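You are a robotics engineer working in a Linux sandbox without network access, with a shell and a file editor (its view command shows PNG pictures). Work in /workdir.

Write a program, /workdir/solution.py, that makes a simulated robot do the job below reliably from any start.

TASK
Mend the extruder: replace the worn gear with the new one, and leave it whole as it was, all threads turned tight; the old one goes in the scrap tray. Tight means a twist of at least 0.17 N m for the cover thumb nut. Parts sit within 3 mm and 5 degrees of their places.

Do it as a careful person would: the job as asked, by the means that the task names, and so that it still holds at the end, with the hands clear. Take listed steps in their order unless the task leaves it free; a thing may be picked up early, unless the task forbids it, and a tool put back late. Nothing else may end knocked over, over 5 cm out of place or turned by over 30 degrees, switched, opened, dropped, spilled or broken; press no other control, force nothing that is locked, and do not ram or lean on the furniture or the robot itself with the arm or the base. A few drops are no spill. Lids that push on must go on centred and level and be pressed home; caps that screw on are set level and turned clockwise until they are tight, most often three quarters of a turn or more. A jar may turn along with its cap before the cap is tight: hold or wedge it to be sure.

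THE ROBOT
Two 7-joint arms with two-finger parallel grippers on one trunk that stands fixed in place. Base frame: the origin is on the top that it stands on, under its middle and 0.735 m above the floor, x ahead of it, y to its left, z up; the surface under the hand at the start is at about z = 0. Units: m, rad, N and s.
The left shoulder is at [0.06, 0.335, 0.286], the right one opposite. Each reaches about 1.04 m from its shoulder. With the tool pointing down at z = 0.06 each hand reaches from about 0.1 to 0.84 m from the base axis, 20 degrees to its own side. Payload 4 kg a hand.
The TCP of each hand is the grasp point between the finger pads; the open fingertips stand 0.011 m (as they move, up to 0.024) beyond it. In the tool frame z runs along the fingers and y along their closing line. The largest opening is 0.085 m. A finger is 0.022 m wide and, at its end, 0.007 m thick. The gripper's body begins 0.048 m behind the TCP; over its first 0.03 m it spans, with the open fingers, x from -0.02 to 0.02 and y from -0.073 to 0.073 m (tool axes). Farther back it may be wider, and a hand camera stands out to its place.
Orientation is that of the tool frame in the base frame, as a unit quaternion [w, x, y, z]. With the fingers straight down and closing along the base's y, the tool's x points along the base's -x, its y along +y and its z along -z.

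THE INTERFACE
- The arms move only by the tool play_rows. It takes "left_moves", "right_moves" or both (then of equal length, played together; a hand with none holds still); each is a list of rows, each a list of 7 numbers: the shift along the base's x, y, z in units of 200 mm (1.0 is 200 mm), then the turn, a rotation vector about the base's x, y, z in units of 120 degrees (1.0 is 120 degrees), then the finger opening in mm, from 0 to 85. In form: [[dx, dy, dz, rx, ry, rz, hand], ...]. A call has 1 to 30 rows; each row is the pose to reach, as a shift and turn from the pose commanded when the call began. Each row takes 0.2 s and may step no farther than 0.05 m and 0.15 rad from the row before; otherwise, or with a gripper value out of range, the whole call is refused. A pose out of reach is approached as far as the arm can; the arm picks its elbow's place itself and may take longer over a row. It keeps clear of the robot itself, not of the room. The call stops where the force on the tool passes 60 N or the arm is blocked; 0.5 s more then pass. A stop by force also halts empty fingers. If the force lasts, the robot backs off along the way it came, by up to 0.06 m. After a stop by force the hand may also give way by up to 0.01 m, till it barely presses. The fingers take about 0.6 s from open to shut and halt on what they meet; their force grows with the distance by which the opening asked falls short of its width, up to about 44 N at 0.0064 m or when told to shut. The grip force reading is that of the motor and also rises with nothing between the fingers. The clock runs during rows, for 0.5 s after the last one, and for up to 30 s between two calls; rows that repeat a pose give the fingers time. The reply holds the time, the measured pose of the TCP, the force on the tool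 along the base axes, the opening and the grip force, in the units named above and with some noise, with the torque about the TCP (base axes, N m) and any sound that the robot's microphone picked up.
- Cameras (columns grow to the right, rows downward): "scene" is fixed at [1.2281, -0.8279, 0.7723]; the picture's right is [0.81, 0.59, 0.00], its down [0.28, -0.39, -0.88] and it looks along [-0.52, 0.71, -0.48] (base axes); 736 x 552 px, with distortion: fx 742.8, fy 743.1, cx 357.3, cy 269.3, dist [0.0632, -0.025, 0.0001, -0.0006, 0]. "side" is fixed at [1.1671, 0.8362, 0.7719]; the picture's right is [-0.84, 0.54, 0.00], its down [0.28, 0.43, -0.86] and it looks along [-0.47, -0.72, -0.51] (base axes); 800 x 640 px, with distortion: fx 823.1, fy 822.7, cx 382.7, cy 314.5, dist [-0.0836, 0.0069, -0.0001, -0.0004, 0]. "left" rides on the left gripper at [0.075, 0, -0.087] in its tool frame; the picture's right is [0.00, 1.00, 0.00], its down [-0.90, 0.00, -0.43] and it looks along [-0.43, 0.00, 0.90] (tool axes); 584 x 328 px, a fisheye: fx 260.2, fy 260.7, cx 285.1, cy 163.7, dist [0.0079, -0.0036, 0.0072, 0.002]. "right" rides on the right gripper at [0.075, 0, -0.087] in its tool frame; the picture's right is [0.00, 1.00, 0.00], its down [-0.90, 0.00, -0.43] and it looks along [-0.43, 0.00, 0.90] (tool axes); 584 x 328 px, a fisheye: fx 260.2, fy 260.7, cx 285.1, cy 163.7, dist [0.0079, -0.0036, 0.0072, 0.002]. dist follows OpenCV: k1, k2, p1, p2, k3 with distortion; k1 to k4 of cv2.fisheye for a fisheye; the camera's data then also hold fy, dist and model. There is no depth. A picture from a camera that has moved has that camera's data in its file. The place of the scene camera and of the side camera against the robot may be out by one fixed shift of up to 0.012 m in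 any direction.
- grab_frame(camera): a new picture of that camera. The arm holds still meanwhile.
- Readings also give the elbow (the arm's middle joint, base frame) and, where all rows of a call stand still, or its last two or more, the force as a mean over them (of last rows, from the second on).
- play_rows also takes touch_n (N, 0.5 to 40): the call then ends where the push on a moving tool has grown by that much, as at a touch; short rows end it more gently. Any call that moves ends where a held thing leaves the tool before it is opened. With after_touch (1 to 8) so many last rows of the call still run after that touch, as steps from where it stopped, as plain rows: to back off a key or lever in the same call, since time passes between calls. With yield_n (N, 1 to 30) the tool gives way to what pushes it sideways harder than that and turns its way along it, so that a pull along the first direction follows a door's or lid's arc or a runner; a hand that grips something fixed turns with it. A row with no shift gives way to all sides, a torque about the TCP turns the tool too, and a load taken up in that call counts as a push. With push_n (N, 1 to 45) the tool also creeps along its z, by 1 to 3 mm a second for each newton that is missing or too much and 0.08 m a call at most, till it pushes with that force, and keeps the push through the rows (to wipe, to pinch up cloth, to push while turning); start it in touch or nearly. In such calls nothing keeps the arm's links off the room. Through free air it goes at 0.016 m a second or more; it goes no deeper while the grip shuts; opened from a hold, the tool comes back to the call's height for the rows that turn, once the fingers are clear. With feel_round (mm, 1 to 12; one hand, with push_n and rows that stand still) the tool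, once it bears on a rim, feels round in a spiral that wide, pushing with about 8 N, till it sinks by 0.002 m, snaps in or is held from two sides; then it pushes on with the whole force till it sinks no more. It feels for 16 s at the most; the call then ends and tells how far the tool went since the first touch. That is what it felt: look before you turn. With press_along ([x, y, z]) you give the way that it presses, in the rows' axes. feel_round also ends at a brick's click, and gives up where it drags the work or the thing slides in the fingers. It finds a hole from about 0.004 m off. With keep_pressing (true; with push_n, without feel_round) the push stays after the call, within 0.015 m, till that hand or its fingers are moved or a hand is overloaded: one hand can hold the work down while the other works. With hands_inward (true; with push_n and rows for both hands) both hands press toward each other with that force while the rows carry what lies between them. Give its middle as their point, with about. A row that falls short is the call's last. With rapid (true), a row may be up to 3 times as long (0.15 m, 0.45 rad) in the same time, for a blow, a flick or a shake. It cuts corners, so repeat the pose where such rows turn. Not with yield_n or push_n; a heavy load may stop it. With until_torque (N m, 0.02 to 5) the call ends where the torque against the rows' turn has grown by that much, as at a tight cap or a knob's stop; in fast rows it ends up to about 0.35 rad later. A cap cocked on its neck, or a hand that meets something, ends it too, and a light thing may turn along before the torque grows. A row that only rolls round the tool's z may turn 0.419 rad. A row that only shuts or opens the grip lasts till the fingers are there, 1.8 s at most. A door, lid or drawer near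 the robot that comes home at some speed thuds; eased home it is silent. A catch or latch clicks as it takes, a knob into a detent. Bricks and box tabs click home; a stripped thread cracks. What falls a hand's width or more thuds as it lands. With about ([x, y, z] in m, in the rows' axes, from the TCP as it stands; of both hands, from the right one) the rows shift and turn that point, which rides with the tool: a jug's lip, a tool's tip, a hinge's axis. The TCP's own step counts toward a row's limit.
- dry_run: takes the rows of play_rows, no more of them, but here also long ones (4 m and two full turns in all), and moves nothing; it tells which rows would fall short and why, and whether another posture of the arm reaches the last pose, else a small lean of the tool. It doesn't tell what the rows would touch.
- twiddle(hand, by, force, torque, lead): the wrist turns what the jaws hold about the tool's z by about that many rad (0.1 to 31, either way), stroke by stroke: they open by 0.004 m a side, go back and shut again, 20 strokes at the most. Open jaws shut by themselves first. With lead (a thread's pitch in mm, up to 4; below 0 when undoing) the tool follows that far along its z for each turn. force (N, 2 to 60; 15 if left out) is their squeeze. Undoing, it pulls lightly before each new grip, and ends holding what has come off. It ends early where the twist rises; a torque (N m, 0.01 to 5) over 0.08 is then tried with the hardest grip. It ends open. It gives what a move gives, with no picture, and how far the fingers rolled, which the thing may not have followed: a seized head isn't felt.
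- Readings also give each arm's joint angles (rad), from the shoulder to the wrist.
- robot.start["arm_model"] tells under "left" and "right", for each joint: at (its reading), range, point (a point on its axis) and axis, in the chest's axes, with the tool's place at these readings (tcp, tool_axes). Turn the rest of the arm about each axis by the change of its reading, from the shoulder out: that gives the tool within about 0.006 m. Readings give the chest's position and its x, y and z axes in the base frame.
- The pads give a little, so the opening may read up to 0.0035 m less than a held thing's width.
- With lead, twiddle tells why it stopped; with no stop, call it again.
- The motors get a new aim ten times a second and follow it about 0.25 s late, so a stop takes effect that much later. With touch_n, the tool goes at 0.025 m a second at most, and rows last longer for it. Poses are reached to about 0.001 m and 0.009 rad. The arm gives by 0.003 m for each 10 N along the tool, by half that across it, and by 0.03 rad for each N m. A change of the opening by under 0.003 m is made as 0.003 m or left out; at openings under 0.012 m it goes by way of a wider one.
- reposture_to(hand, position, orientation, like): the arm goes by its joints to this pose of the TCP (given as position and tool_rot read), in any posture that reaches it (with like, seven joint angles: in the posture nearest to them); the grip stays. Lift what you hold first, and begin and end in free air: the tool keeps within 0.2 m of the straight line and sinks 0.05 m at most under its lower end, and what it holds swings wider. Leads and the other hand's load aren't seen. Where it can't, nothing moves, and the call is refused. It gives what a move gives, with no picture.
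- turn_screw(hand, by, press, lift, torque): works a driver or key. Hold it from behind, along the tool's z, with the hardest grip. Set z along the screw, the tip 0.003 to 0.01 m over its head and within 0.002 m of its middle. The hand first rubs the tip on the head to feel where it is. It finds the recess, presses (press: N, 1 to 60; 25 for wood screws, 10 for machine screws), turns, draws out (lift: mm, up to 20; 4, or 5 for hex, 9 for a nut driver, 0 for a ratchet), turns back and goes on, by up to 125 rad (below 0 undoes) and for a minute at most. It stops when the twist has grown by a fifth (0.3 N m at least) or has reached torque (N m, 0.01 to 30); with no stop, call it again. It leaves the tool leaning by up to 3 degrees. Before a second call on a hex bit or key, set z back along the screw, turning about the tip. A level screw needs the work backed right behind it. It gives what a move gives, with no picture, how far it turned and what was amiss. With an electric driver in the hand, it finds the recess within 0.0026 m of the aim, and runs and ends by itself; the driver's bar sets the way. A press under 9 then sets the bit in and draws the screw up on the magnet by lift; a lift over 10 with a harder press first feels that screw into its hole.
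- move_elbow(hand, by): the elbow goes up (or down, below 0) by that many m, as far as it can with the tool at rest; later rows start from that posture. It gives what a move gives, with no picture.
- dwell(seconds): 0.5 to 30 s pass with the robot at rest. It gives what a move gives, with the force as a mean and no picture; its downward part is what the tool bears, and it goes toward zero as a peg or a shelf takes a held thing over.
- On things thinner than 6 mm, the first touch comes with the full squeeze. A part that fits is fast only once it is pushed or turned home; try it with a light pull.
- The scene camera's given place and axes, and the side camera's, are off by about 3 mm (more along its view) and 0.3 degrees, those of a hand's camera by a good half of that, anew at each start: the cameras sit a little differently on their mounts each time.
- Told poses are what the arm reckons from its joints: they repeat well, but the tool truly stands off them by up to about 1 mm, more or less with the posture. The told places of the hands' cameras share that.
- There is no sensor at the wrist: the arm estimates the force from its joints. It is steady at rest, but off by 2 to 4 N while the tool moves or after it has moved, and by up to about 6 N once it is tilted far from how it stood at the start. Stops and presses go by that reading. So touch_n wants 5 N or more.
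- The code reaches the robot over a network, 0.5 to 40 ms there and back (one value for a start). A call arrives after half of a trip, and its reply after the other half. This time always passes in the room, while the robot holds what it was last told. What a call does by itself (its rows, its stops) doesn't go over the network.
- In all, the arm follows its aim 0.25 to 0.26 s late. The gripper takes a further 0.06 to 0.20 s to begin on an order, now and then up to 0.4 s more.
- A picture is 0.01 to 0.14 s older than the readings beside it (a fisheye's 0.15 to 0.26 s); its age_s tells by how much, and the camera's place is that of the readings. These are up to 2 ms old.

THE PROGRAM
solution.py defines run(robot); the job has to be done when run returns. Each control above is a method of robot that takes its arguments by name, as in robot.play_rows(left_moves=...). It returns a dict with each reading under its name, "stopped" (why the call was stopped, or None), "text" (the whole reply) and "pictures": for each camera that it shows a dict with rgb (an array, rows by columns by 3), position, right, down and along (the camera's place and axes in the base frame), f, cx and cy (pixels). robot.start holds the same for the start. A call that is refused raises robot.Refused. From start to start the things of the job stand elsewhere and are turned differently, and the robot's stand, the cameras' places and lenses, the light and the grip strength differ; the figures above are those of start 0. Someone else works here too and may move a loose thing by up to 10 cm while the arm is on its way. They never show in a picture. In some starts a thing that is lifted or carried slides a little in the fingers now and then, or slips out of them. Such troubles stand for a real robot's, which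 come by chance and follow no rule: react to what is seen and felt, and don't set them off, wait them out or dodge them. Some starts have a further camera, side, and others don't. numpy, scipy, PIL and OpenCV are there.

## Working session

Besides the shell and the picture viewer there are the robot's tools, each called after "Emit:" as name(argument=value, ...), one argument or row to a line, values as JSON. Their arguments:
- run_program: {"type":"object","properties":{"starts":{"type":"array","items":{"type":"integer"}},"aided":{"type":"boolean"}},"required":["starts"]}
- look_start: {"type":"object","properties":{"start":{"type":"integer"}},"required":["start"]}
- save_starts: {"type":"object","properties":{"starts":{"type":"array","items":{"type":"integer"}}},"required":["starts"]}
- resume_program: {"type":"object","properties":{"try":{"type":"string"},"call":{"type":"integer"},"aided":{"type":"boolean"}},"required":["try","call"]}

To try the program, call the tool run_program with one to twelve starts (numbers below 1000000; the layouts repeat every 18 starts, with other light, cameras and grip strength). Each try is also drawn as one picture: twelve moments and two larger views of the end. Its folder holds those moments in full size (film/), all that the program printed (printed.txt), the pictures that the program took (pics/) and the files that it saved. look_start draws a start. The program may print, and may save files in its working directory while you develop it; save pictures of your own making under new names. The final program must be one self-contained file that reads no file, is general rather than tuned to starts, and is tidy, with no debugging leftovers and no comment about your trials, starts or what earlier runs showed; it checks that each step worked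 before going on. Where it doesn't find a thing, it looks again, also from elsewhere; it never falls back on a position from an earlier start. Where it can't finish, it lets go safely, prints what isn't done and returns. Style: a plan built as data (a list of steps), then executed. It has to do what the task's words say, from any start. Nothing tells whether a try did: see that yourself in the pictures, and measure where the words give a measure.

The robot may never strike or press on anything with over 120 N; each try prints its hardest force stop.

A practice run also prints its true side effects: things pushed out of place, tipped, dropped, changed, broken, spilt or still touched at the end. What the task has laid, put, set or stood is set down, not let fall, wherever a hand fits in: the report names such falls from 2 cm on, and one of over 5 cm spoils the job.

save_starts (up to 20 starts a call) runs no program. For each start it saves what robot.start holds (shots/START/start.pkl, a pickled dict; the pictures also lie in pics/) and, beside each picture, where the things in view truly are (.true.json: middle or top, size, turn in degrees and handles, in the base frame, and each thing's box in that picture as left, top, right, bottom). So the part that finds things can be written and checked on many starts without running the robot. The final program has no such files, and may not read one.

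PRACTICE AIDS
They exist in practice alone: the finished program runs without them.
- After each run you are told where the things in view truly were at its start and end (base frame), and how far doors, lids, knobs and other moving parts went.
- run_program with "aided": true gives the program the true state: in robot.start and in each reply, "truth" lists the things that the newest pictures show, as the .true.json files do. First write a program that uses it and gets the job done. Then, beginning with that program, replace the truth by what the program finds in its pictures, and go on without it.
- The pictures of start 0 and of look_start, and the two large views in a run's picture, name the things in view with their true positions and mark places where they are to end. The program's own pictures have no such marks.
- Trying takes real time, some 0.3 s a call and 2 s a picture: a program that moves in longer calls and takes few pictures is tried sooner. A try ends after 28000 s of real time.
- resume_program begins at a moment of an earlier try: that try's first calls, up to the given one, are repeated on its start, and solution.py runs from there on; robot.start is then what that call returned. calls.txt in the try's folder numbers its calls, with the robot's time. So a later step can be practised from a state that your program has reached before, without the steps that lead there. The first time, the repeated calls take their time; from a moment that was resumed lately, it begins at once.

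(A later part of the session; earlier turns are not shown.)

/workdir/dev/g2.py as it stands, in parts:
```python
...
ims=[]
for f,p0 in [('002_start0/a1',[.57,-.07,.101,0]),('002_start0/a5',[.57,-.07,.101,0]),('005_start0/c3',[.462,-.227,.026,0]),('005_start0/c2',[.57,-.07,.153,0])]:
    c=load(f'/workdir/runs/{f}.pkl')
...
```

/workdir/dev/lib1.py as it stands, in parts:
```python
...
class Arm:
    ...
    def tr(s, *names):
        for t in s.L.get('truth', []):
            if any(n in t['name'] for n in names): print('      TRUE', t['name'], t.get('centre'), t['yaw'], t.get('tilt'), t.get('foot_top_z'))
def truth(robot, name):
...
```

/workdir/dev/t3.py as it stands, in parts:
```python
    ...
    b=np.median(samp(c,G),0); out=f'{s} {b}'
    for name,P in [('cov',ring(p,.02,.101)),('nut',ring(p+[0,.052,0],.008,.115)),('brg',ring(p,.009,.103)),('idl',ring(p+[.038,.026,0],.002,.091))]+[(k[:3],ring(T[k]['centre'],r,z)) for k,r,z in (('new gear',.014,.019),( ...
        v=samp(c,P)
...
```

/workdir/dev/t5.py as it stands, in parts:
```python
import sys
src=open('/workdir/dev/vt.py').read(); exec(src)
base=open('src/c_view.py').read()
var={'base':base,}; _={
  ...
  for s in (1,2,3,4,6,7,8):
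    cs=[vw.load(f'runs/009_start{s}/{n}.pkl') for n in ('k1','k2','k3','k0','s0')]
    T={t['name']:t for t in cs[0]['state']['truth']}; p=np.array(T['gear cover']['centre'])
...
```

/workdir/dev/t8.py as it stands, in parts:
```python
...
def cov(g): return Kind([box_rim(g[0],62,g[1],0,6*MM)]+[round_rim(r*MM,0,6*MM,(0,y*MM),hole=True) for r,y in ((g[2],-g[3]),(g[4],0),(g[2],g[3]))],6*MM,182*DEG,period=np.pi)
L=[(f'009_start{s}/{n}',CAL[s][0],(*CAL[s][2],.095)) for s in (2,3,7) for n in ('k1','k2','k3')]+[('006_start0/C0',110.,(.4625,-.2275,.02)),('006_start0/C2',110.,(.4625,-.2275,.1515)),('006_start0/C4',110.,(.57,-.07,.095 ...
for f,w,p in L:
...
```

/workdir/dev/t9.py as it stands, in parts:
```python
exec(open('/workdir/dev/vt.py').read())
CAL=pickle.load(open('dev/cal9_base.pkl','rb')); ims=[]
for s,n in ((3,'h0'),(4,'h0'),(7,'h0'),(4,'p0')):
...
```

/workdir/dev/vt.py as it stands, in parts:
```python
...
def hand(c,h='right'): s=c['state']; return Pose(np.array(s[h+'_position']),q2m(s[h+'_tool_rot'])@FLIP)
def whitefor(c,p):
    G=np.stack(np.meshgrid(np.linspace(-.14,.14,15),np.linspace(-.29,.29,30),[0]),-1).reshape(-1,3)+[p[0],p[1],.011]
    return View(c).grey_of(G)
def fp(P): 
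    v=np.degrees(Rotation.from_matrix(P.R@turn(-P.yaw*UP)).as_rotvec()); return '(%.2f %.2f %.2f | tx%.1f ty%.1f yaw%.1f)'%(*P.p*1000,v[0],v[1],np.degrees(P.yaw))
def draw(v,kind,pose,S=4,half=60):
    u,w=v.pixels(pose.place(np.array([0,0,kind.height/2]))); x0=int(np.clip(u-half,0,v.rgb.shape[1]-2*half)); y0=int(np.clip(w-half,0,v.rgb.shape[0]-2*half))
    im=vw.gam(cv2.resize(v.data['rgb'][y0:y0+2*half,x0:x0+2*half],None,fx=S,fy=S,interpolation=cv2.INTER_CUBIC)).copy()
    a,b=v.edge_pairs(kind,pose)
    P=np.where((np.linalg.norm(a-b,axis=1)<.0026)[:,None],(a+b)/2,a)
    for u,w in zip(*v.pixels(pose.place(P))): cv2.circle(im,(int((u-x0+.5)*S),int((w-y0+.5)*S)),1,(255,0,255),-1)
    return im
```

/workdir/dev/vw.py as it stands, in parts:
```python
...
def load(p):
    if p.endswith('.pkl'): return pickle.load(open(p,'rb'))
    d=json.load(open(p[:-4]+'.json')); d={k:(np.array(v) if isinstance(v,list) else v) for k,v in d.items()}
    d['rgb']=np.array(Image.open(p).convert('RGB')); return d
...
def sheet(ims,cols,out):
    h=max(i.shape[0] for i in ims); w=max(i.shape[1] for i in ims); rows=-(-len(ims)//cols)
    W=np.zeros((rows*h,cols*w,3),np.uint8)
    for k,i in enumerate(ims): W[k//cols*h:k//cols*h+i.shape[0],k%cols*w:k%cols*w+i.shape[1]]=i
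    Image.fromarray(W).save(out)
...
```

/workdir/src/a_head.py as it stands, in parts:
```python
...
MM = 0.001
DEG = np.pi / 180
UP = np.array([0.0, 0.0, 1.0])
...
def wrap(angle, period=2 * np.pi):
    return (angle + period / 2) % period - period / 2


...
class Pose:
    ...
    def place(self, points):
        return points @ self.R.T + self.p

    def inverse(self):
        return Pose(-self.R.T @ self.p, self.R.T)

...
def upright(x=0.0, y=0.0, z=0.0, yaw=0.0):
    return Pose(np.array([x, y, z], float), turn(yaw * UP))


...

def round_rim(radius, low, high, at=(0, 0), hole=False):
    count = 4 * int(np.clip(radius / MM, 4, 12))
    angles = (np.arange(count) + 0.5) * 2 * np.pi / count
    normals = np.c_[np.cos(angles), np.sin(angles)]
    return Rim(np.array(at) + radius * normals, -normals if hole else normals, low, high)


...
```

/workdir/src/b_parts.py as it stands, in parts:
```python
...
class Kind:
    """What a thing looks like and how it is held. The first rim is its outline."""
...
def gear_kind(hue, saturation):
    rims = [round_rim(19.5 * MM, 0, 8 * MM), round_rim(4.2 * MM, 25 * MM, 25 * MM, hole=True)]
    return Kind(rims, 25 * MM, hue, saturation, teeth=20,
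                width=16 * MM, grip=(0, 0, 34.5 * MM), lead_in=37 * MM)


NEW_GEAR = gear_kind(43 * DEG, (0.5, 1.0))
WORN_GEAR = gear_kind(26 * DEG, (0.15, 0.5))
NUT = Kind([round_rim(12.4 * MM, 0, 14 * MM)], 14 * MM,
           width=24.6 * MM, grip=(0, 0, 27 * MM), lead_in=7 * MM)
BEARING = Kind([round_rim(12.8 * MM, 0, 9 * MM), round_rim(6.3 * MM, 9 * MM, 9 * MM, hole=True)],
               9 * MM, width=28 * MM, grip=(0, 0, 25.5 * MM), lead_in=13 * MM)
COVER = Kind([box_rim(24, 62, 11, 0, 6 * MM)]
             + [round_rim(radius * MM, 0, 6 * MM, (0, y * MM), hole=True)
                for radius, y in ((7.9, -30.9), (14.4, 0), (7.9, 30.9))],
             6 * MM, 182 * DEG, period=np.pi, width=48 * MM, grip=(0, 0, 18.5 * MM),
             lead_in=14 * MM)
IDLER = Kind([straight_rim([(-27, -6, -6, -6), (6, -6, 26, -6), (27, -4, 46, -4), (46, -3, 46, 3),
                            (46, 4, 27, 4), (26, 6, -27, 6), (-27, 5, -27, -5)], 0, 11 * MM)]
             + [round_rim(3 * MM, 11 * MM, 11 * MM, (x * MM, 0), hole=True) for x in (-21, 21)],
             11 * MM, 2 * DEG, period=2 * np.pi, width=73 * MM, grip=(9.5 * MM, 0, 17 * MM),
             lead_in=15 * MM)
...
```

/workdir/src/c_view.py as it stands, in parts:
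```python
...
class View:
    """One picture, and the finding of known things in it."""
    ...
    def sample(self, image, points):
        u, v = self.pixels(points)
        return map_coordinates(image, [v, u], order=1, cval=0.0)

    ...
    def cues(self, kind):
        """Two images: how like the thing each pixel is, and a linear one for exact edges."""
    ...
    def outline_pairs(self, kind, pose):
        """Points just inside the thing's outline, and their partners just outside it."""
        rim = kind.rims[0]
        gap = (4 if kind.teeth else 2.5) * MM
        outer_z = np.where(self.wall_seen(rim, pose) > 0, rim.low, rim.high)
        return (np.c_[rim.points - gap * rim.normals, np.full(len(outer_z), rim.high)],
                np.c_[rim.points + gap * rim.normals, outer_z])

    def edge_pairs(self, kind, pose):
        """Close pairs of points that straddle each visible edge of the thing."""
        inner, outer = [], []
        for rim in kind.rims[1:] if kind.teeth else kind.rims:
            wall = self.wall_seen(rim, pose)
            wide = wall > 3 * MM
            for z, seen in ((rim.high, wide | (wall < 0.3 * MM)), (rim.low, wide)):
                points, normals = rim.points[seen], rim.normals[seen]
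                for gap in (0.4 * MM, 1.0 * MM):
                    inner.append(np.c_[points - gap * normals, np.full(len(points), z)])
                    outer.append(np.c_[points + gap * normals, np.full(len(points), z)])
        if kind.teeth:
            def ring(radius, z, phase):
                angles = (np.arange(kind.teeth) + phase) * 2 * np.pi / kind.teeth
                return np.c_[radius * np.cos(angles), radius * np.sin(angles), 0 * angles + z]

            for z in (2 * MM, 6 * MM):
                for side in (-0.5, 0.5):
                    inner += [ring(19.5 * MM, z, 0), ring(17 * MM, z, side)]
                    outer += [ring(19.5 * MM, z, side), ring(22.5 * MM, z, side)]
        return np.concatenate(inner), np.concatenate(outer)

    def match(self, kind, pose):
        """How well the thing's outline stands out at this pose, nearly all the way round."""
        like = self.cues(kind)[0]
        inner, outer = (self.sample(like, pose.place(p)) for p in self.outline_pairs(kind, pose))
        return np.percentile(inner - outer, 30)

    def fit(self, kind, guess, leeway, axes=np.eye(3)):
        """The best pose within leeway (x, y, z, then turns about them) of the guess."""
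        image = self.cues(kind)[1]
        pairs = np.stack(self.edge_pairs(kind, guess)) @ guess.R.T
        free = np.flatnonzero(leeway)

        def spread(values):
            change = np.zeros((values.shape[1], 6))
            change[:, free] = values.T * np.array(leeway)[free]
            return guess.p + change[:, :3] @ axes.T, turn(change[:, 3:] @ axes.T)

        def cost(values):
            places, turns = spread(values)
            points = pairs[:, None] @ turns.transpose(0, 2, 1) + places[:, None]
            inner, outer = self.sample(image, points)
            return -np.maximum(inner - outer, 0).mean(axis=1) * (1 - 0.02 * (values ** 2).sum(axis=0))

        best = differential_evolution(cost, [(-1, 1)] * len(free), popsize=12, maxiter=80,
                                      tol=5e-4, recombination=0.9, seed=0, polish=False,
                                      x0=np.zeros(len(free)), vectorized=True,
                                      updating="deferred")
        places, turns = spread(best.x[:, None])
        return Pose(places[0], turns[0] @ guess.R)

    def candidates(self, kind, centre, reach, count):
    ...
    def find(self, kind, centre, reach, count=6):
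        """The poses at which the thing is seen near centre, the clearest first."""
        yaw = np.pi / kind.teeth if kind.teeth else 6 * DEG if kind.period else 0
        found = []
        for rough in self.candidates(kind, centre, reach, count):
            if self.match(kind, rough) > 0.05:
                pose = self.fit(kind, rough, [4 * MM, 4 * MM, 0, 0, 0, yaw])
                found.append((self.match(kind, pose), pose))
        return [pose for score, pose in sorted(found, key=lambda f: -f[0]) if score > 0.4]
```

View /workdir/v/a.png

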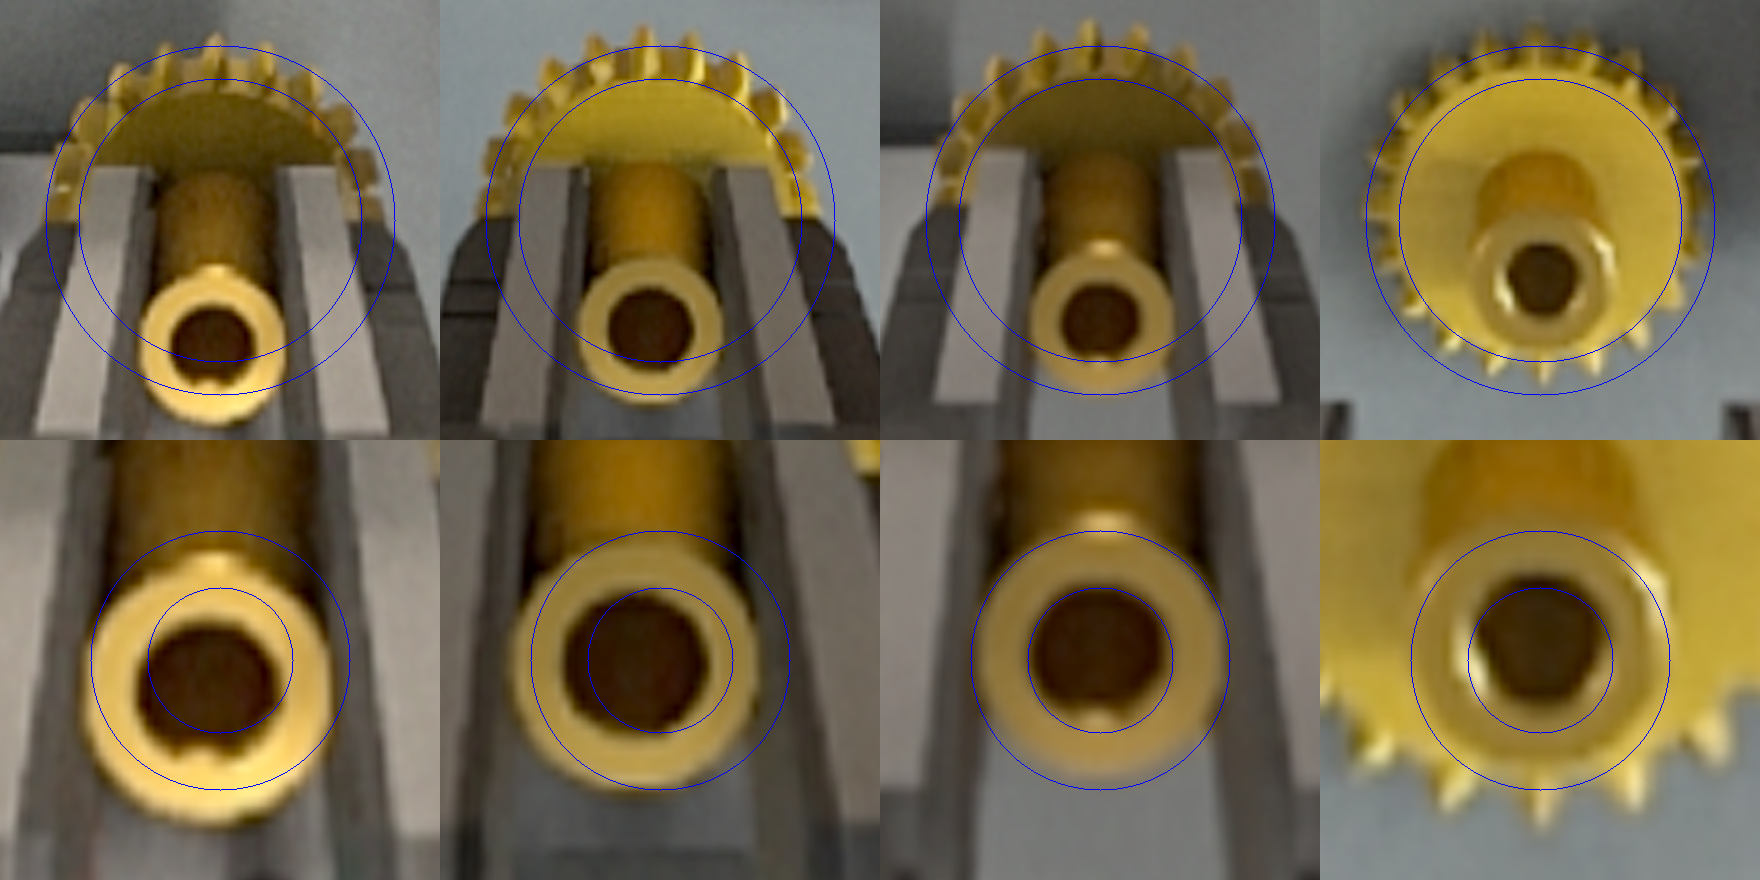

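```bash
cd /workdir; python3 - <<'E'
s=open('src/b_parts.py').read()
s=s.replace('''    rims = [round_rim(19.5 * MM, 0, 8 * MM), round_rim(4.2 * MM, 25 * MM, 25 * MM, hole=True)]
''','''    rims = [round_rim(17.5 * MM, 0, 8 * MM, count=20), round_rim(7.6 * MM, 25 * MM, 25 * MM),
            round_rim(4.4 * MM, 25 * MM, 25 * MM, hole=True)]
''')
open('src/b_parts.py','w').write(s)
s=open('src/a_head.py').read()
s=s.replace("hole=False):\n    count = 4 *","hole=False, count=None):\n    count = count or 4 *")
open('src/a_head.py','w').write(s)
s=open('src/c_view.py').read()
s=s.replace("for rim in kind.rims[1:] if kind.teeth else kind.rims:","for rim in kind.rims:")
s=s.replace('''            for z in (2 * MM, 6 * MM):
                for side in (-0.5, 0.5):
                    inner += [ring(19.5 * MM, z, 0), ring(17 * MM, z, side)]
                    outer += [ring(19.5 * MM, z, side), ring(22.5 * MM, z, side)]
''','''            for z in (1 * MM, 4 * MM):
                for side in (-0.35, 0.35):
                    inner.append(ring(19.5 * MM, z, 0))
                    outer.append(ring(19.5 * MM, z, side))
''')
s=s.replace('''        gap = (4 if kind.teeth else 2.5) * MM
''','''        gap = (5 if kind.teeth else 2.5) * MM
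''')
open('src/c_view.py','w').write(s)
E
cat > dev/t6.py <<'E'
exec(open('/workdir/dev/vt.py').read())
CAL=pickle.load(open('dev/cal9_base.pkl','rb')); ims=[]
for s in (3,4,6,7,8):
    w,sh,cc=CAL[s]
    for i in range(3):
        c=vw.load(f'runs/009_start{s}/'+('g0','p0','p1')[i]+'.pkl'); H0=hand(c); v=View(c,w,H0.R@sh)
        f0=v.find(NEW_GEAR,upright(H0.p[0],H0.p[1],.011),(.05,.05))[0]; f2=v.fit(NEW_GEAR,f0,[3*MM,3*MM,5*MM,0,0,3*DEG])
        c=vw.load(f'runs/009_start{s}/h{i}.pkl'); T={t['name']:t for t in c['state']['truth']}; g=T['new gear']
        H=hand(c); v=View(c,w,H.R@sh)
        tp=upright(g['centre'][0],g['centre'][1],g['foot_top_z'][0],g['yaw']*DEG)
        f=v.fit(NEW_GEAR,H@upright(0,0,-.0345),[6*MM,2*MM,7*MM,0,0,10*DEG],H.R)
        print(s,i,'before',(H0.inverse()@f0).p[:2]*1000,'dz%.1f'%(f2.p[2]*1000-11),'inhand',fp(H.inverse()@f),'true z %.1f'%((H.inverse()@tp).p[2]*1000),'dyaw %.1f %.1f'%(np.degrees(wrap(f0.yaw-tp.yaw,18*DEG)),np.degrees(wrap(f.yaw-tp.yaw,18*DEG))))
# start 0
cs=[vw.load(f'runs/002_start0/a{n}.pkl') for n in range(9)]
for n,c in enumerate(cs):
    try:
        w=whitefor(c,(.57,-.07)); H=hand(c); f=View(c,w).fit(COVER,upright(.57,-.07,.095),[5*MM,5*MM,6*MM,0,0,3*DEG]); print(n,fp(H),fp(f),w)
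    except Exception as e: print(n,e)
E
python3 dev/t6.py
```

```text
3 0 before [ 1.68 -1.03] dz4.8 inhand (-0.52 -0.69 -31.54 | tx0.0 ty0.0 yaw-0.2) true z -34.2 dyaw 0.6 0.5
3 1 before [ 1.93 -0.49] dz4.9 inhand (-0.93 -0.76 -32.08 | tx-0.0 ty-0.0 yaw-0.2) true z -34.5 dyaw -0.7 -0.5
3 2 before [ 0.53 -0.82] dz5.0 inhand (-0.13 -0.88 -31.84 | tx-0.0 ty-0.0 yaw0.1) true z -34.5 dyaw -0.3 -0.1
4 0 before [ 1.42 -1.8 ] dz5.0 inhand (-0.97 -1.53 -32.83 | tx0.0 ty0.0 yaw0.8) true z -34.7 dyaw 0.3 -0.4
4 1 before [ 2.85 -0.17] dz5.0 inhand (-1.17 -1.30 -32.97 | tx-0.0 ty0.0 yaw-0.2) true z -34.5 dyaw -0.1 -1.3
4 2 before [ 1.74 -0.98] dz5.0 inhand (-0.71 -1.48 -32.27 | tx0.0 ty0.0 yaw-0.1) true z -34.0 dyaw 0.3 -1.2
6 0 before [ 0.59 -1.03] dz4.9 inhand (-1.25 -0.52 -32.64 | tx0.0 ty-0.0 yaw-1.0) true z -34.2 dyaw 0.2 -1.0
6 1 before [ 1.12 -0.17] dz5.0 inhand (-1.99 -0.23 -32.50 | tx-0.0 ty0.0 yaw-0.9) true z -34.8 dyaw 0.0 -0.9
6 2 before [0.68 0.05] dz5.0 inhand (-1.35 -0.20 -32.54 | tx-0.0 ty-0.0 yaw-0.6) true z -34.9 dyaw -0.1 -0.6
7 0 before [ 2.31 -0.83] dz4.7 inhand (-1.71 -0.15 -33.05 | tx0.0 ty0.0 yaw3.2) true z -34.5 dyaw 0.2 -0.6
7 1 before [ 1.34 -0.18] dz4.7 inhand (-0.91 -0.61 -34.89 | tx-0.0 ty0.0 yaw4.3) true z -37.1 dyaw -0.2 0.1
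7 2 before [ 3.18 -0.21] dz4.6 inhand (-1.51 -0.08 -32.44 | tx0.0 ty0.0 yaw3.4) true z -34.6 dyaw -0.3 -0.8
8 0 before [2.47 0.37] dz5.0 inhand (-0.48 -0.30 -32.64 | tx-0.0 ty-0.0 yaw3.8) true z -34.0 dyaw -0.1 -0.3
8 1 before [2.54 1.09] dz4.9 inhand (-1.41 0.05 -32.07 | tx0.0 ty0.0 yaw3.0) true z -34.2 dyaw 0.2 -0.0
8 2 before [1.69 0.93] dz5.0 inhand (-0.70 -0.14 -32.70 | tx0.0 ty0.0 yaw3.3) true z -34.2 dyaw 0.4 0.2
0 (570.00 -70.20 250.00 | tx0.1 ty-0.1 yaw0.0) (569.41 -69.42 94.14 | tx0.0 ty0.0 yaw0.2) [115.04 118.59 111.47]
1 (600.80 -69.90 159.70 | tx0.0 ty-0.1 yaw0.0) (570.27 -69.23 93.54 | tx0.0 ty0.0 yaw0.1) [116.11 119.56 112.64]
2 (569.20 -69.40 134.50 | tx-0.2 ty0.3 yaw0.0) (570.29 -69.45 93.33 | tx0.0 ty0.0 yaw-0.1) [119.3  123.13 115.42]
3 (570.30 -122.50 134.90 | tx-0.1 ty-0.2 yaw-0.1) (570.65 -68.93 93.77 | tx0.0 ty0.0 yaw-0.5) [114.39 118.2  111.39]
4 (567.50 -83.60 138.00 | tx0.0 ty-0.4 yaw67.6) (570.57 -69.91 94.89 | tx0.0 ty0.0 yaw-0.0) [112.13 114.95 109.02]
5 (569.80 -69.90 139.30 | tx-0.1 ty0.1 yaw-89.9) (569.74 -69.31 93.33 | tx0.0 ty0.0 yaw0.0) [110.81 114.4  107.82]
6 (570.20 -69.70 140.50 | tx0.0 ty0.0 yaw180.0) (570.20 -68.63 93.67 | tx0.0 ty0.0 yaw0.2) [111.28 115.47 108.17]
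7 (510.50 -258.90 80.60 | tx-0.2 ty0.2 yaw0.0) (568.82 -70.52 93.81 | tx0.0 ty0.0 yaw-0.7) [113.72 117.77 110.59]
8 (540.30 -220.20 54.40 | tx-0.2 ty0.3 yaw0.0) (570.09 -69.75 93.67 | tx0.0 ty0.0 yaw-0.5) [113.01 116.33 109.39]
```

```bash
cd /workdir; cat > dev/t6.py <<'E'
exec(open('/workdir/dev/vt.py').read())
CAL=pickle.load(open('dev/cal9_base.pkl','rb')); D=[]
for s in (3,4,6,7,8):
    w,sh,cc=CAL[s]
    for i in range(3):
        c=vw.load(f'runs/009_start{s}/'+('g0','p0','p1')[i]+'.pkl'); H0=hand(c); v0=View(c,w,H0.R@sh)
        f0=v0.find(NEW_GEAR,upright(H0.p[0],H0.p[1],.011),(.05,.05))[0]
        bore=Kind(NEW_GEAR.rims[2:],.025,43*DEG); fb=v0.fit(bore,f0,[4*MM,4*MM,0,0,0,0])
        c=vw.load(f'runs/009_start{s}/h{i}.pkl'); g={t['name']:t for t in c['state']['truth']}['new gear']
        H=hand(c); v=View(c,w,H.R@sh); D.append((v0,H0,fb,v,H,g,-.0345-(.0027 if (s,i)==(7,1) else 0)))
        ring=Kind(NEW_GEAR.rims[1:],.025,43*DEG); fr=v.fit(ring,H@upright(0,0,D[-1][-1]),[4*MM,4*MM,0,0,0,0]); fz=v.fit(ring,fr,[4*MM,1*MM,5*MM,0,0,0],H.R)
        print(s,i,'bore-true',(H0.R.T@(fb.p-np.r_[g['centre'][:2],.011]))[:2]*1000,'ring in hand',(H.inverse()@fr).p*1000,(H.inverse()@fz).p*1000)
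        D[-1]+=(fr,)
for r,lo,hi,cnt in ((17.5,0,8,20),(18,0,8,20),(18.3,0,8,20),(18.3,0,6,20),(19,2,5,20),(19.5,3,4,60),(20,3,4,60)):
    K=gear_kind(43*DEG,(.5,1)); K.rims=[round_rim(r*MM,lo*MM,hi*MM,count=cnt),round_rim(7.6*MM,.025,.025,count=40),round_rim(4.4*MM,.025,.025,hole=True,count=60)]
    if cnt==60: K.rims[0].low=K.rims[0].high
    E=[]
    for v0,H0,fb,v,H,g,z,fr in D:
        a=v0.fit(K,fb,[4*MM,4*MM,0,0,0,9*DEG]); f=v.fit(K,H@upright(0,0,-.0345),[6*MM,2*MM,7*MM,0,0,10*DEG],H.R)
        E.append(np.r_[(H0.R.T@(a.p-fb.p))[:2]*1000,H.R.T@(f.p-fr.p)*1000,np.degrees(wrap(a.yaw-g['yaw']*DEG,18*DEG)),np.degrees(wrap(f.yaw-g['yaw']*DEG,18*DEG))])
    print(r,lo,hi,cnt,np.mean(E,0),np.std(E,0))
E
python3 dev/t6.py
```

```text
3 0 bore-true [ 1.32 -1.09] ring in hand [  1.84  -0.68 -34.5 ] [  0.95  -0.71 -33.41]
3 1 bore-true [ 0.32 -0.71] ring in hand [  0.97  -0.74 -34.5 ] [  0.05  -0.77 -33.36]
3 2 bore-true [ 1.13 -1.14] ring in hand [  1.99  -0.87 -34.5 ] [  1.1   -0.88 -33.37]
4 0 bore-true [-0.76 -0.33] ring in hand [  0.29  -1.52 -34.5 ] [ -0.11  -1.54 -33.99]
4 1 bore-true [1.28 0.01] ring in hand [ -0.09  -1.3  -34.5 ] [ -0.24  -1.32 -34.32]
4 2 bore-true [-0.42 -1.49] ring in hand [  0.99  -1.52 -34.5 ] [  0.32  -1.55 -33.66]
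6 0 bore-true [-1.46 -0.45] ring in hand [  0.14  -0.56 -34.5 ] [ -0.31  -0.56 -33.94]
6 1 bore-true [0.05 1.36] ring in hand [ -0.53  -0.26 -34.5 ] [ -0.91  -0.26 -34.05]
6 2 bore-true [-0.37  0.27] ring in hand [  0.12  -0.24 -34.5 ] [ -0.56  -0.25 -33.67]
7 0 bore-true [-1.15 -0.93] ring in hand [ -0.71  -0.07 -34.5 ] [ -1.43  -0.08 -33.58]
7 1 bore-true [-1.87 -1.26] ring in hand [  0.85  -0.51 -37.2 ] [  0.33  -0.52 -36.55]
7 2 bore-true [-0.34 -0.57] ring in hand [  0.1   -0.03 -34.5 ] [ -1.12  -0.04 -32.98]
8 0 bore-true [-1.19  1.83] ring in hand [  0.92  -0.23 -34.5 ] [  0.4   -0.24 -33.84]
8 1 bore-true [0.67 3.24] ring in hand [  0.4    0.24 -34.5 ] [ -0.34   0.23 -33.54]
8 2 bore-true [-1.64  1.77] ring in hand [  0.73  -0.06 -34.5 ] [  0.45  -0.08 -34.13]
17.5 0 8 20 [ 0.79 -0.05 -1.32 -0.04  1.67  0.14 -0.47] [0.43 0.18 0.37 0.04 0.45 0.39 0.51]
18 0 8 20 [ 0.65 -0.06 -1.07 -0.04  1.36  0.12 -0.52] [0.42 0.18 0.43 0.04 0.52 0.4  0.47]
18.3 0 8 20 [ 0.58 -0.07 -0.95 -0.05  1.22  0.13 -0.6 ] [0.4  0.18 0.49 0.05 0.6  0.38 0.45]
18.3 0 6 20 [ 0.88 -0.07 -1.45 -0.05  1.83  0.07 -0.53] [0.44 0.18 0.34 0.04 0.42 0.32 0.49]
19 2 5 20 [ 0.88 -0.07 -1.47 -0.06  1.86  0.07 -0.43] [0.44 0.18 0.35 0.05 0.42 0.35 0.31]
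19.5 3 4 60 [ 1.41 -0.1  -2.17 -0.06  2.73  0.19 -0.6 ] [0.84 0.2  0.46 0.06 0.57 0.32 0.66]
20 3 4 60 [ 0.93 -0.08 -2.34 -0.05  2.95  0.22 -0.41] [0.48 0.17 0.37 0.07 0.46 0.32 0.41]
```

```bash
cd /workdir; cat > dev/t10.py <<'E'
exec(open('/workdir/dev/vt.py').read())
CAL=pickle.load(open('dev/cal9_base.pkl','rb'))
for s in (1,2,3,4,6,7,8):
    w,sh,cc=CAL[s]; out=f'{s} shift {sh*1000}'
    for n in ('f0','s1'):
        c=vw.load(f'runs/009_start{s}/{n}.pkl'); H=hand(c); v=View(c,w); g=v.rgb.max(-1); g=np.minimum(g,.7)
        # mirror symmetry of the fingers' front faces (x=-11 mm), at several depths
        for z0,z1 in ((-.022,-.008),(-.008,.012),(.02,.035)):
            Z,Y=np.meshgrid(np.linspace(z0,z1,20),np.linspace(.008,.017,60) if z0<0.015 else np.linspace(.004,.03,120)); best=[]
            ys=np.arange(-.004,.004,.00005)
            for y in ys:
                a=v.sample(g,H.place(np.dstack([0*Z-.011,y+Y,Z]))); b=v.sample(g,H.place(np.dstack([0*Z-.011,y-Y,Z])))
                a=np.abs(np.diff(a,axis=0)); b=np.abs(np.diff(b,axis=0)); best.append((a*b).sum()/np.sqrt((a*a).sum()*(b*b).sum()))
            out+=' %.2f(%.2f)'%(ys[np.argmax(best)]*1000,max(best))
        out+=' |'
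    print(out,(H.inverse().place(c['position']))*1000)
E
python3 dev/t10.py
```

```text
1 shift [-1.59  0.27  0.34] -0.20(0.89) -0.15(0.92) -0.10(0.90) | -0.10(0.89) -0.05(0.92) 0.05(0.89) | [-75.42   0.38  86.59]
2 shift [2.94 0.96 0.64] -1.45(0.91) -1.50(0.92) -1.30(0.72) | -1.50(0.94) -1.50(0.91) -1.20(0.72) | [-74.3   -0.16  86.6 ]
3 shift [ 1.    0.49 -2.71] -0.30(0.86) -0.35(0.88) -0.25(0.81) | -0.60(0.91) -0.65(0.88) -0.55(0.81) | [-74.37   0.12  86.99]
4 shift [ 1.71 -2.86 -1.65] 1.40(0.81) 1.45(0.79) 1.40(0.58) | 1.45(0.84) 1.55(0.83) 1.50(0.58) | [-75.2   -0.25  86.7 ]
6 shift [ 0.65 -0.37 -1.39] -0.15(0.94) -0.05(0.88) -0.10(0.77) | -0.20(0.93) -0.10(0.92) -0.15(0.76) | [-75.28  -0.48  86.91]
7 shift [-0.29 -1.16  1.86] 0.55(0.92) 0.65(0.92) 0.40(0.68) | 0.30(0.95) 0.40(0.94) 0.15(0.70) | [-74.8  -0.8  86.7]
8 shift [-0.45 -1.92  1.09] -4.00(nan) 2.80(0.92) 2.35(0.66) | -4.00(nan) 2.65(0.95) 2.25(0.66) | [-75.24   0.71  86.79]/workdir/dev/t10.py:13: RuntimeWarning: invalid value encountered in scalar divide
  a=np.abs(np.diff(a,axis=0)); b=np.abs(np.diff(b,axis=0)); best.append((a*b).sum()/np.sqrt((a*a).sum()*(b*b).sum()))
```

```bash
cd /workdir; python3 - <<'E'
s=open('src/b_parts.py').read()
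s=s.replace('''round_rim(17.5 * MM, 0, 8 * MM, count=20), round_rim(7.6 * MM, 25 * MM, 25 * MM),
            round_rim(4.4 * MM, 25 * MM, 25 * MM, hole=True)]''','''round_rim(19 * MM, 0, 8 * MM), round_rim(7.65 * MM, 25 * MM, 25 * MM),
            round_rim(4.43 * MM, 25 * MM, 25 * MM, hole=True)]''')
open('src/b_parts.py','w').write(s)
s=open('src/a_head.py').read()
s=s.replace("hole=False, count=None):\n    count = count or 4 * int(np.clip(radius / MM, 4, 12))","hole=False):\n    count = 4 * int(np.clip(radius / MM, 6, 12))")
open('src/a_head.py','w').write(s)
s=open('src/c_view.py').read()
s=s.replace("        for rim in kind.rims:\n            wall","        for rim in kind.rims[1:] if kind.teeth else kind.rims:\n            wall")
i=s.index("        if kind.teeth:\n            def ring"); j=s.index("        return np.concatenate(inner)")
s=s[:i]+s[j:]
s=s.replace('''        return Pose(places[0], turns[0] @ guess.R)
''','''        pose = Pose(places[0], turns[0] @ guess.R)
        return pose @ upright(yaw=self.tooth_angle(kind, pose)) if kind.teeth else pose

    def tooth_angle(self, kind, pose):
        """The turn from the x axis of a gear's pose to its nearest tooth."""
        angles = np.arange(360) * DEG
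        ring = np.c_[np.cos(angles), np.sin(angles), np.zeros(360)] * 19.5 * MM + 2.5 * MM * UP
        like = self.sample(self.cues(kind)[1], pose.place(ring))
        return np.angle(like @ np.exp(1j * kind.teeth * angles)) / kind.teeth
''')
s=s.replace("yaw = np.pi / kind.teeth if kind.teeth else 6 * DEG if kind.period else 0","yaw = 6 * DEG if kind.period else 0")
open('src/c_view.py','w').write(s)
E
cat > dev/t11.py <<'E'
exec(open('/workdir/dev/vt.py').read())
cs=[vw.load(f'runs/002_start0/a{n}.pkl') for n in (2,5,6)]; w=whitefor(cs[0],(.57,-.07))
F=[View(c,w).fit(COVER,upright(.57,-.07,.095),[5*MM,5*MM,6*MM,0,0,3*DEG]) for c in cs]; H=[hand(c) for c in cs]
A=np.concatenate([np.c_[np.eye(2),-h.R[:2,:2]] for h in H]); x=np.linalg.lstsq(A,np.concatenate([f.p[:2] for f in F]),rcond=None)[0]
sh=np.r_[x[2:],.095-np.mean([f.p[2] for f in F])]; E=upright(*(F[1].p+H[1].R@sh)[:2]); print(x*1000,sh*1000,fp(E))
pickle.dump((w,sh,E.p[:2]),open('dev/cal0.pkl','wb'))
ims=[]
def V(n):
    c=vw.load(f'runs/{n}.pkl'); H=hand(c); return View(c,w,H.R@sh),H
for K,ns in ((NEW_GEAR,['006_start0/g%d'%i for i in (1,2,3)]),(BEARING,['006_start0/'+n for n in 'b1 b2 B1 B2 B3'.split()]),(NUT,['006_start0/N%d'%i for i in (1,2,3)]+['005_start0/n0','005_start0/n1']),(IDLER,['006_start0/'+n for n in 'i1 i2 I1 I2 I3'.split()]),(COVER,['005_start0/c1','005_start0/c2']+['006_start0/C%d'%i for i in (1,2,3)])):
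    for n in ns:
        v,H=V(n); G=upright(*K.grip,-np.pi/2).inverse()
        f=v.fit(K,H@G,[6*MM,2.5*MM,6*MM,0,3*DEG*bool(K.period),2*DEG*bool(K.period)],H.R); f0=v.fit(K,H@G,[6*MM,2.5*MM,0,0,0,0],H.R)
        print(n,fp(H.inverse()@f),'zfix',(H.inverse()@f0).p*1000,'m%.2f'%v.match(K,f)); ims.append(draw(v,K,f,2.5,70))
for K,n,z in ((BEARING,'B0',.011),(BEARING,'bp',.011),(NUT,'N0',.011),(NUT,'B0',.011),(NUT,'I2',.011),(BEARING,'I2',.011),(IDLER,'I0',.011),(IDLER,'ip',.011),(COVER,'C0',.02),(WORN_GEAR,'wp',.011),(NEW_GEAR,'g0',.011)):
    v,H=V('006_start0/'+n); F=v.find(K,upright(H.p[0],H.p[1],z),(.12,.12),10); print(n,[fp(f)+'m%.2f'%v.match(K,f) for f in F])
for K,ns,S in ((NEW_GEAR,['g4'],(0,0,.069)),(WORN_GEAR,['w0'],(0,0,.069)),(IDLER,['i0','I4'],(0,.026,.08)),(BEARING,['b0','B4'],(0,0,.094)),(COVER,['C4'],(0,0,.095))):
    for n in ns:
        v,H=V('006_start0/'+n); S0=E@upright(*S); f=v.fit(K,S0,[4*MM,4*MM,8*MM,0,0,3*DEG*bool(K.period)]); print('seat',n,fp(S0.inverse()@f),'m%.2f %.2f'%(v.match(K,f),v.match(K,S0)))
vw.sheet(ims,5,'v/a.png')
E
python3 dev/t11.py
```

```text
[570.22 -69.08  -0.08   0.43] [-0.08  0.43  1.53] (570.18 -69.16 0.00 | tx0.0 ty0.0 yaw0.0)
006_start0/g1 (-0.98 -0.82 -33.62 | tx0.0 ty0.0 yaw83.7) zfix [ -0.27  -0.83 -34.5 ] m0.00
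006_start0/g2 (-0.92 -0.83 -33.61 | tx0.0 ty0.0 yaw83.7) zfix [ -0.24  -0.82 -34.5 ] m0.00
006_start0/g3 (-1.42 0.24 -33.32 | tx-0.0 ty-0.0 yaw83.0) zfix [ -0.49   0.23 -34.5 ] m0.00
006_start0/b1 (1.99 0.29 -28.76 | tx-0.0 ty-0.0 yaw90.0) zfix [ -0.25   0.03 -25.5 ] m0.61
006_start0/b2 (0.91 0.03 -27.34 | tx-0.0 ty-0.0 yaw90.0) zfix [ -0.43   0.05 -25.5 ] m0.63
006_start0/B1 (2.58 0.18 -28.52 | tx0.0 ty0.0 yaw90.0) zfix [  0.44   0.29 -25.5 ] m0.89
006_start0/B2 (0.39 0.49 -25.86 | tx0.0 ty0.0 yaw90.0) zfix [  0.12   0.48 -25.5 ] m1.72
006_start0/B3 (0.93 -0.06 -26.97 | tx0.0 ty0.0 yaw90.0) zfix [ -0.12  -0.03 -25.5 ] m0.52
006_start0/N1 (-0.54 0.14 -27.30 | tx-0.0 ty-0.0 yaw90.0) zfix [ -0.81   0.14 -27.  ] m0.47
006_start0/N2 (5.71 0.07 -33.00 | tx0.0 ty0.0 yaw90.0) zfix [ -0.09   0.16 -27.  ] m1.01
006_start0/N3 (4.79 -0.08 -33.00 | tx-0.0 ty-0.0 yaw90.0) zfix [ -0.83   0.03 -27.  ] m0.73
005_start0/n0 (4.44 0.12 -33.00 | tx0.0 ty0.0 yaw90.0) zfix [ -1.35   0.01 -27.  ] m1.20
005_start0/n1 (4.79 0.01 -33.00 | tx-0.0 ty-0.0 yaw90.0) zfix [  2.05   0.13 -27.  ] m0.63
006_start0/i1 (-0.91 -9.42 -17.11 | tx0.0 ty-0.8 yaw90.1) zfix [ -1.12  -9.41 -17.  ] m1.00
006_start0/i2 (-0.87 -9.01 -17.40 | tx0.0 ty-1.0 yaw90.0) zfix [ -1.31  -8.97 -17.  ] m1.00
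006_start0/I1 (-1.72 -8.93 -17.56 | tx-0.0 ty-1.0 yaw89.9) zfix [ -2.29  -8.86 -17.  ] m1.00
006_start0/I2 (-1.86 -9.41 -17.41 | tx0.0 ty-0.8 yaw90.3) zfix [ -2.27  -9.38 -17.  ] m1.00
006_start0/I3 (-2.16 -9.22 -17.07 | tx-0.0 ty-0.7 yaw89.8) zfix [ -2.3   -9.21 -17.  ] m1.00
005_start0/c1 (-0.99 0.35 -18.60 | tx-0.0 ty0.2 yaw90.2) zfix [ -1.08   0.32 -18.5 ] m1.00
005_start0/c2 (-0.68 0.28 -18.80 | tx-0.0 ty0.0 yaw90.1) zfix [ -0.84   0.29 -18.5 ] m1.00
006_start0/C1 (-1.66 0.21 -18.36 | tx-0.0 ty0.4 yaw90.0) zfix [ -1.57   0.2  -18.5 ] m1.00
006_start0/C2 (-1.30 0.14 -19.42 | tx0.0 ty0.8 yaw90.0) zfix [ -1.73   0.14 -18.5 ] m1.00
006_start0/C3 (-1.50 0.42 -18.78 | tx-0.0 ty0.2 yaw90.1) zfix [ -1.63   0.39 -18.5 ] m1.00
B0 ['(460.35 -226.82 11.00 | tx0.0 ty0.0 yaw0.0)m1.39', '(549.83 -279.51 11.00 | tx0.0 ty0.0 yaw0.0)m0.87', '(603.50 -200.80 11.00 | tx0.0 ty0.0 yaw0.0)m0.57']
bp ['(460.84 -227.24 11.00 | tx0.0 ty0.0 yaw0.0)m1.42', '(550.29 -279.70 11.00 | tx0.0 ty0.0 yaw0.0)m0.82', '(664.95 -200.20 11.00 | tx0.0 ty0.0 yaw0.0)m0.59', '(603.91 -200.92 11.00 | tx0.0 ty0.0 yaw0.0)m0.55', '(649.80 -201.87 11.00 | tx0.0 ty0.0 yaw0.0)m0.48']
N0 ['(668.46 -199.55 11.00 | tx0.0 ty0.0 yaw0.0)m0.79', '(610.10 -199.00 11.00 | tx0.0 ty0.0 yaw0.0)m0.77']
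B0 ['(463.75 -226.37 11.00 | tx0.0 ty0.0 yaw0.0)m1.49', '(601.20 -198.59 11.00 | tx0.0 ty0.0 yaw0.0)m0.52', '(585.75 -301.10 11.00 | tx0.0 ty0.0 yaw0.0)m0.40']
I2 ['(668.17 -199.79 11.00 | tx0.0 ty0.0 yaw0.0)m1.15', '(551.31 -278.14 11.00 | tx0.0 ty0.0 yaw0.0)m0.96', '(610.01 -199.68 11.00 | tx0.0 ty0.0 yaw0.0)m0.55']
I2 ['(668.47 -199.64 11.00 | tx0.0 ty0.0 yaw0.0)m1.16', '(549.50 -279.60 11.00 | tx0.0 ty0.0 yaw0.0)m0.97', '(609.85 -199.55 11.00 | tx0.0 ty0.0 yaw0.0)m0.42']
I0 ['(640.98 -278.07 11.00 | tx0.0 ty0.0 yaw-0.7)m1.00']
ip ['(641.05 -277.76 11.00 | tx0.0 ty0.0 yaw-0.4)m1.00', '(659.73 -278.60 11.00 | tx0.0 ty0.0 yaw175.6)m0.40']
C0 ['(462.62 -226.51 20.00 | tx0.0 ty0.0 yaw-0.1)m1.00']
wp ['(520.37 52.98 11.00 | tx0.0 ty0.0 yaw-1.2)m1.00']
g0 ['(652.70 -91.30 11.00 | tx0.0 ty0.0 yaw-5.6)m1.00']
seat g4 (3.29 2.96 3.65 | tx0.0 ty0.0 yaw-8.2) m0.85 1.00
seat w0 (-2.99 -3.98 4.82 | tx0.0 ty0.0 yaw0.0) m0.00 0.27
seat i0 (0.14 1.08 1.01 | tx0.0 ty0.0 yaw-0.6) m1.00 1.00
seat I4 (-0.06 1.55 0.30 | tx0.0 ty0.0 yaw-0.4) m1.00 0.45
seat b0 (-0.29 -1.24 -3.05 | tx0.0 ty0.0 yaw0.0) m-0.03 -0.07
seat B4 (-0.13 -1.37 -3.25 | tx0.0 ty0.0 yaw0.0) m0.28 0.19
seat C4 (0.40 0.31 0.16 | tx0.0 ty0.0 yaw-0.0) m1.00 1.00
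```

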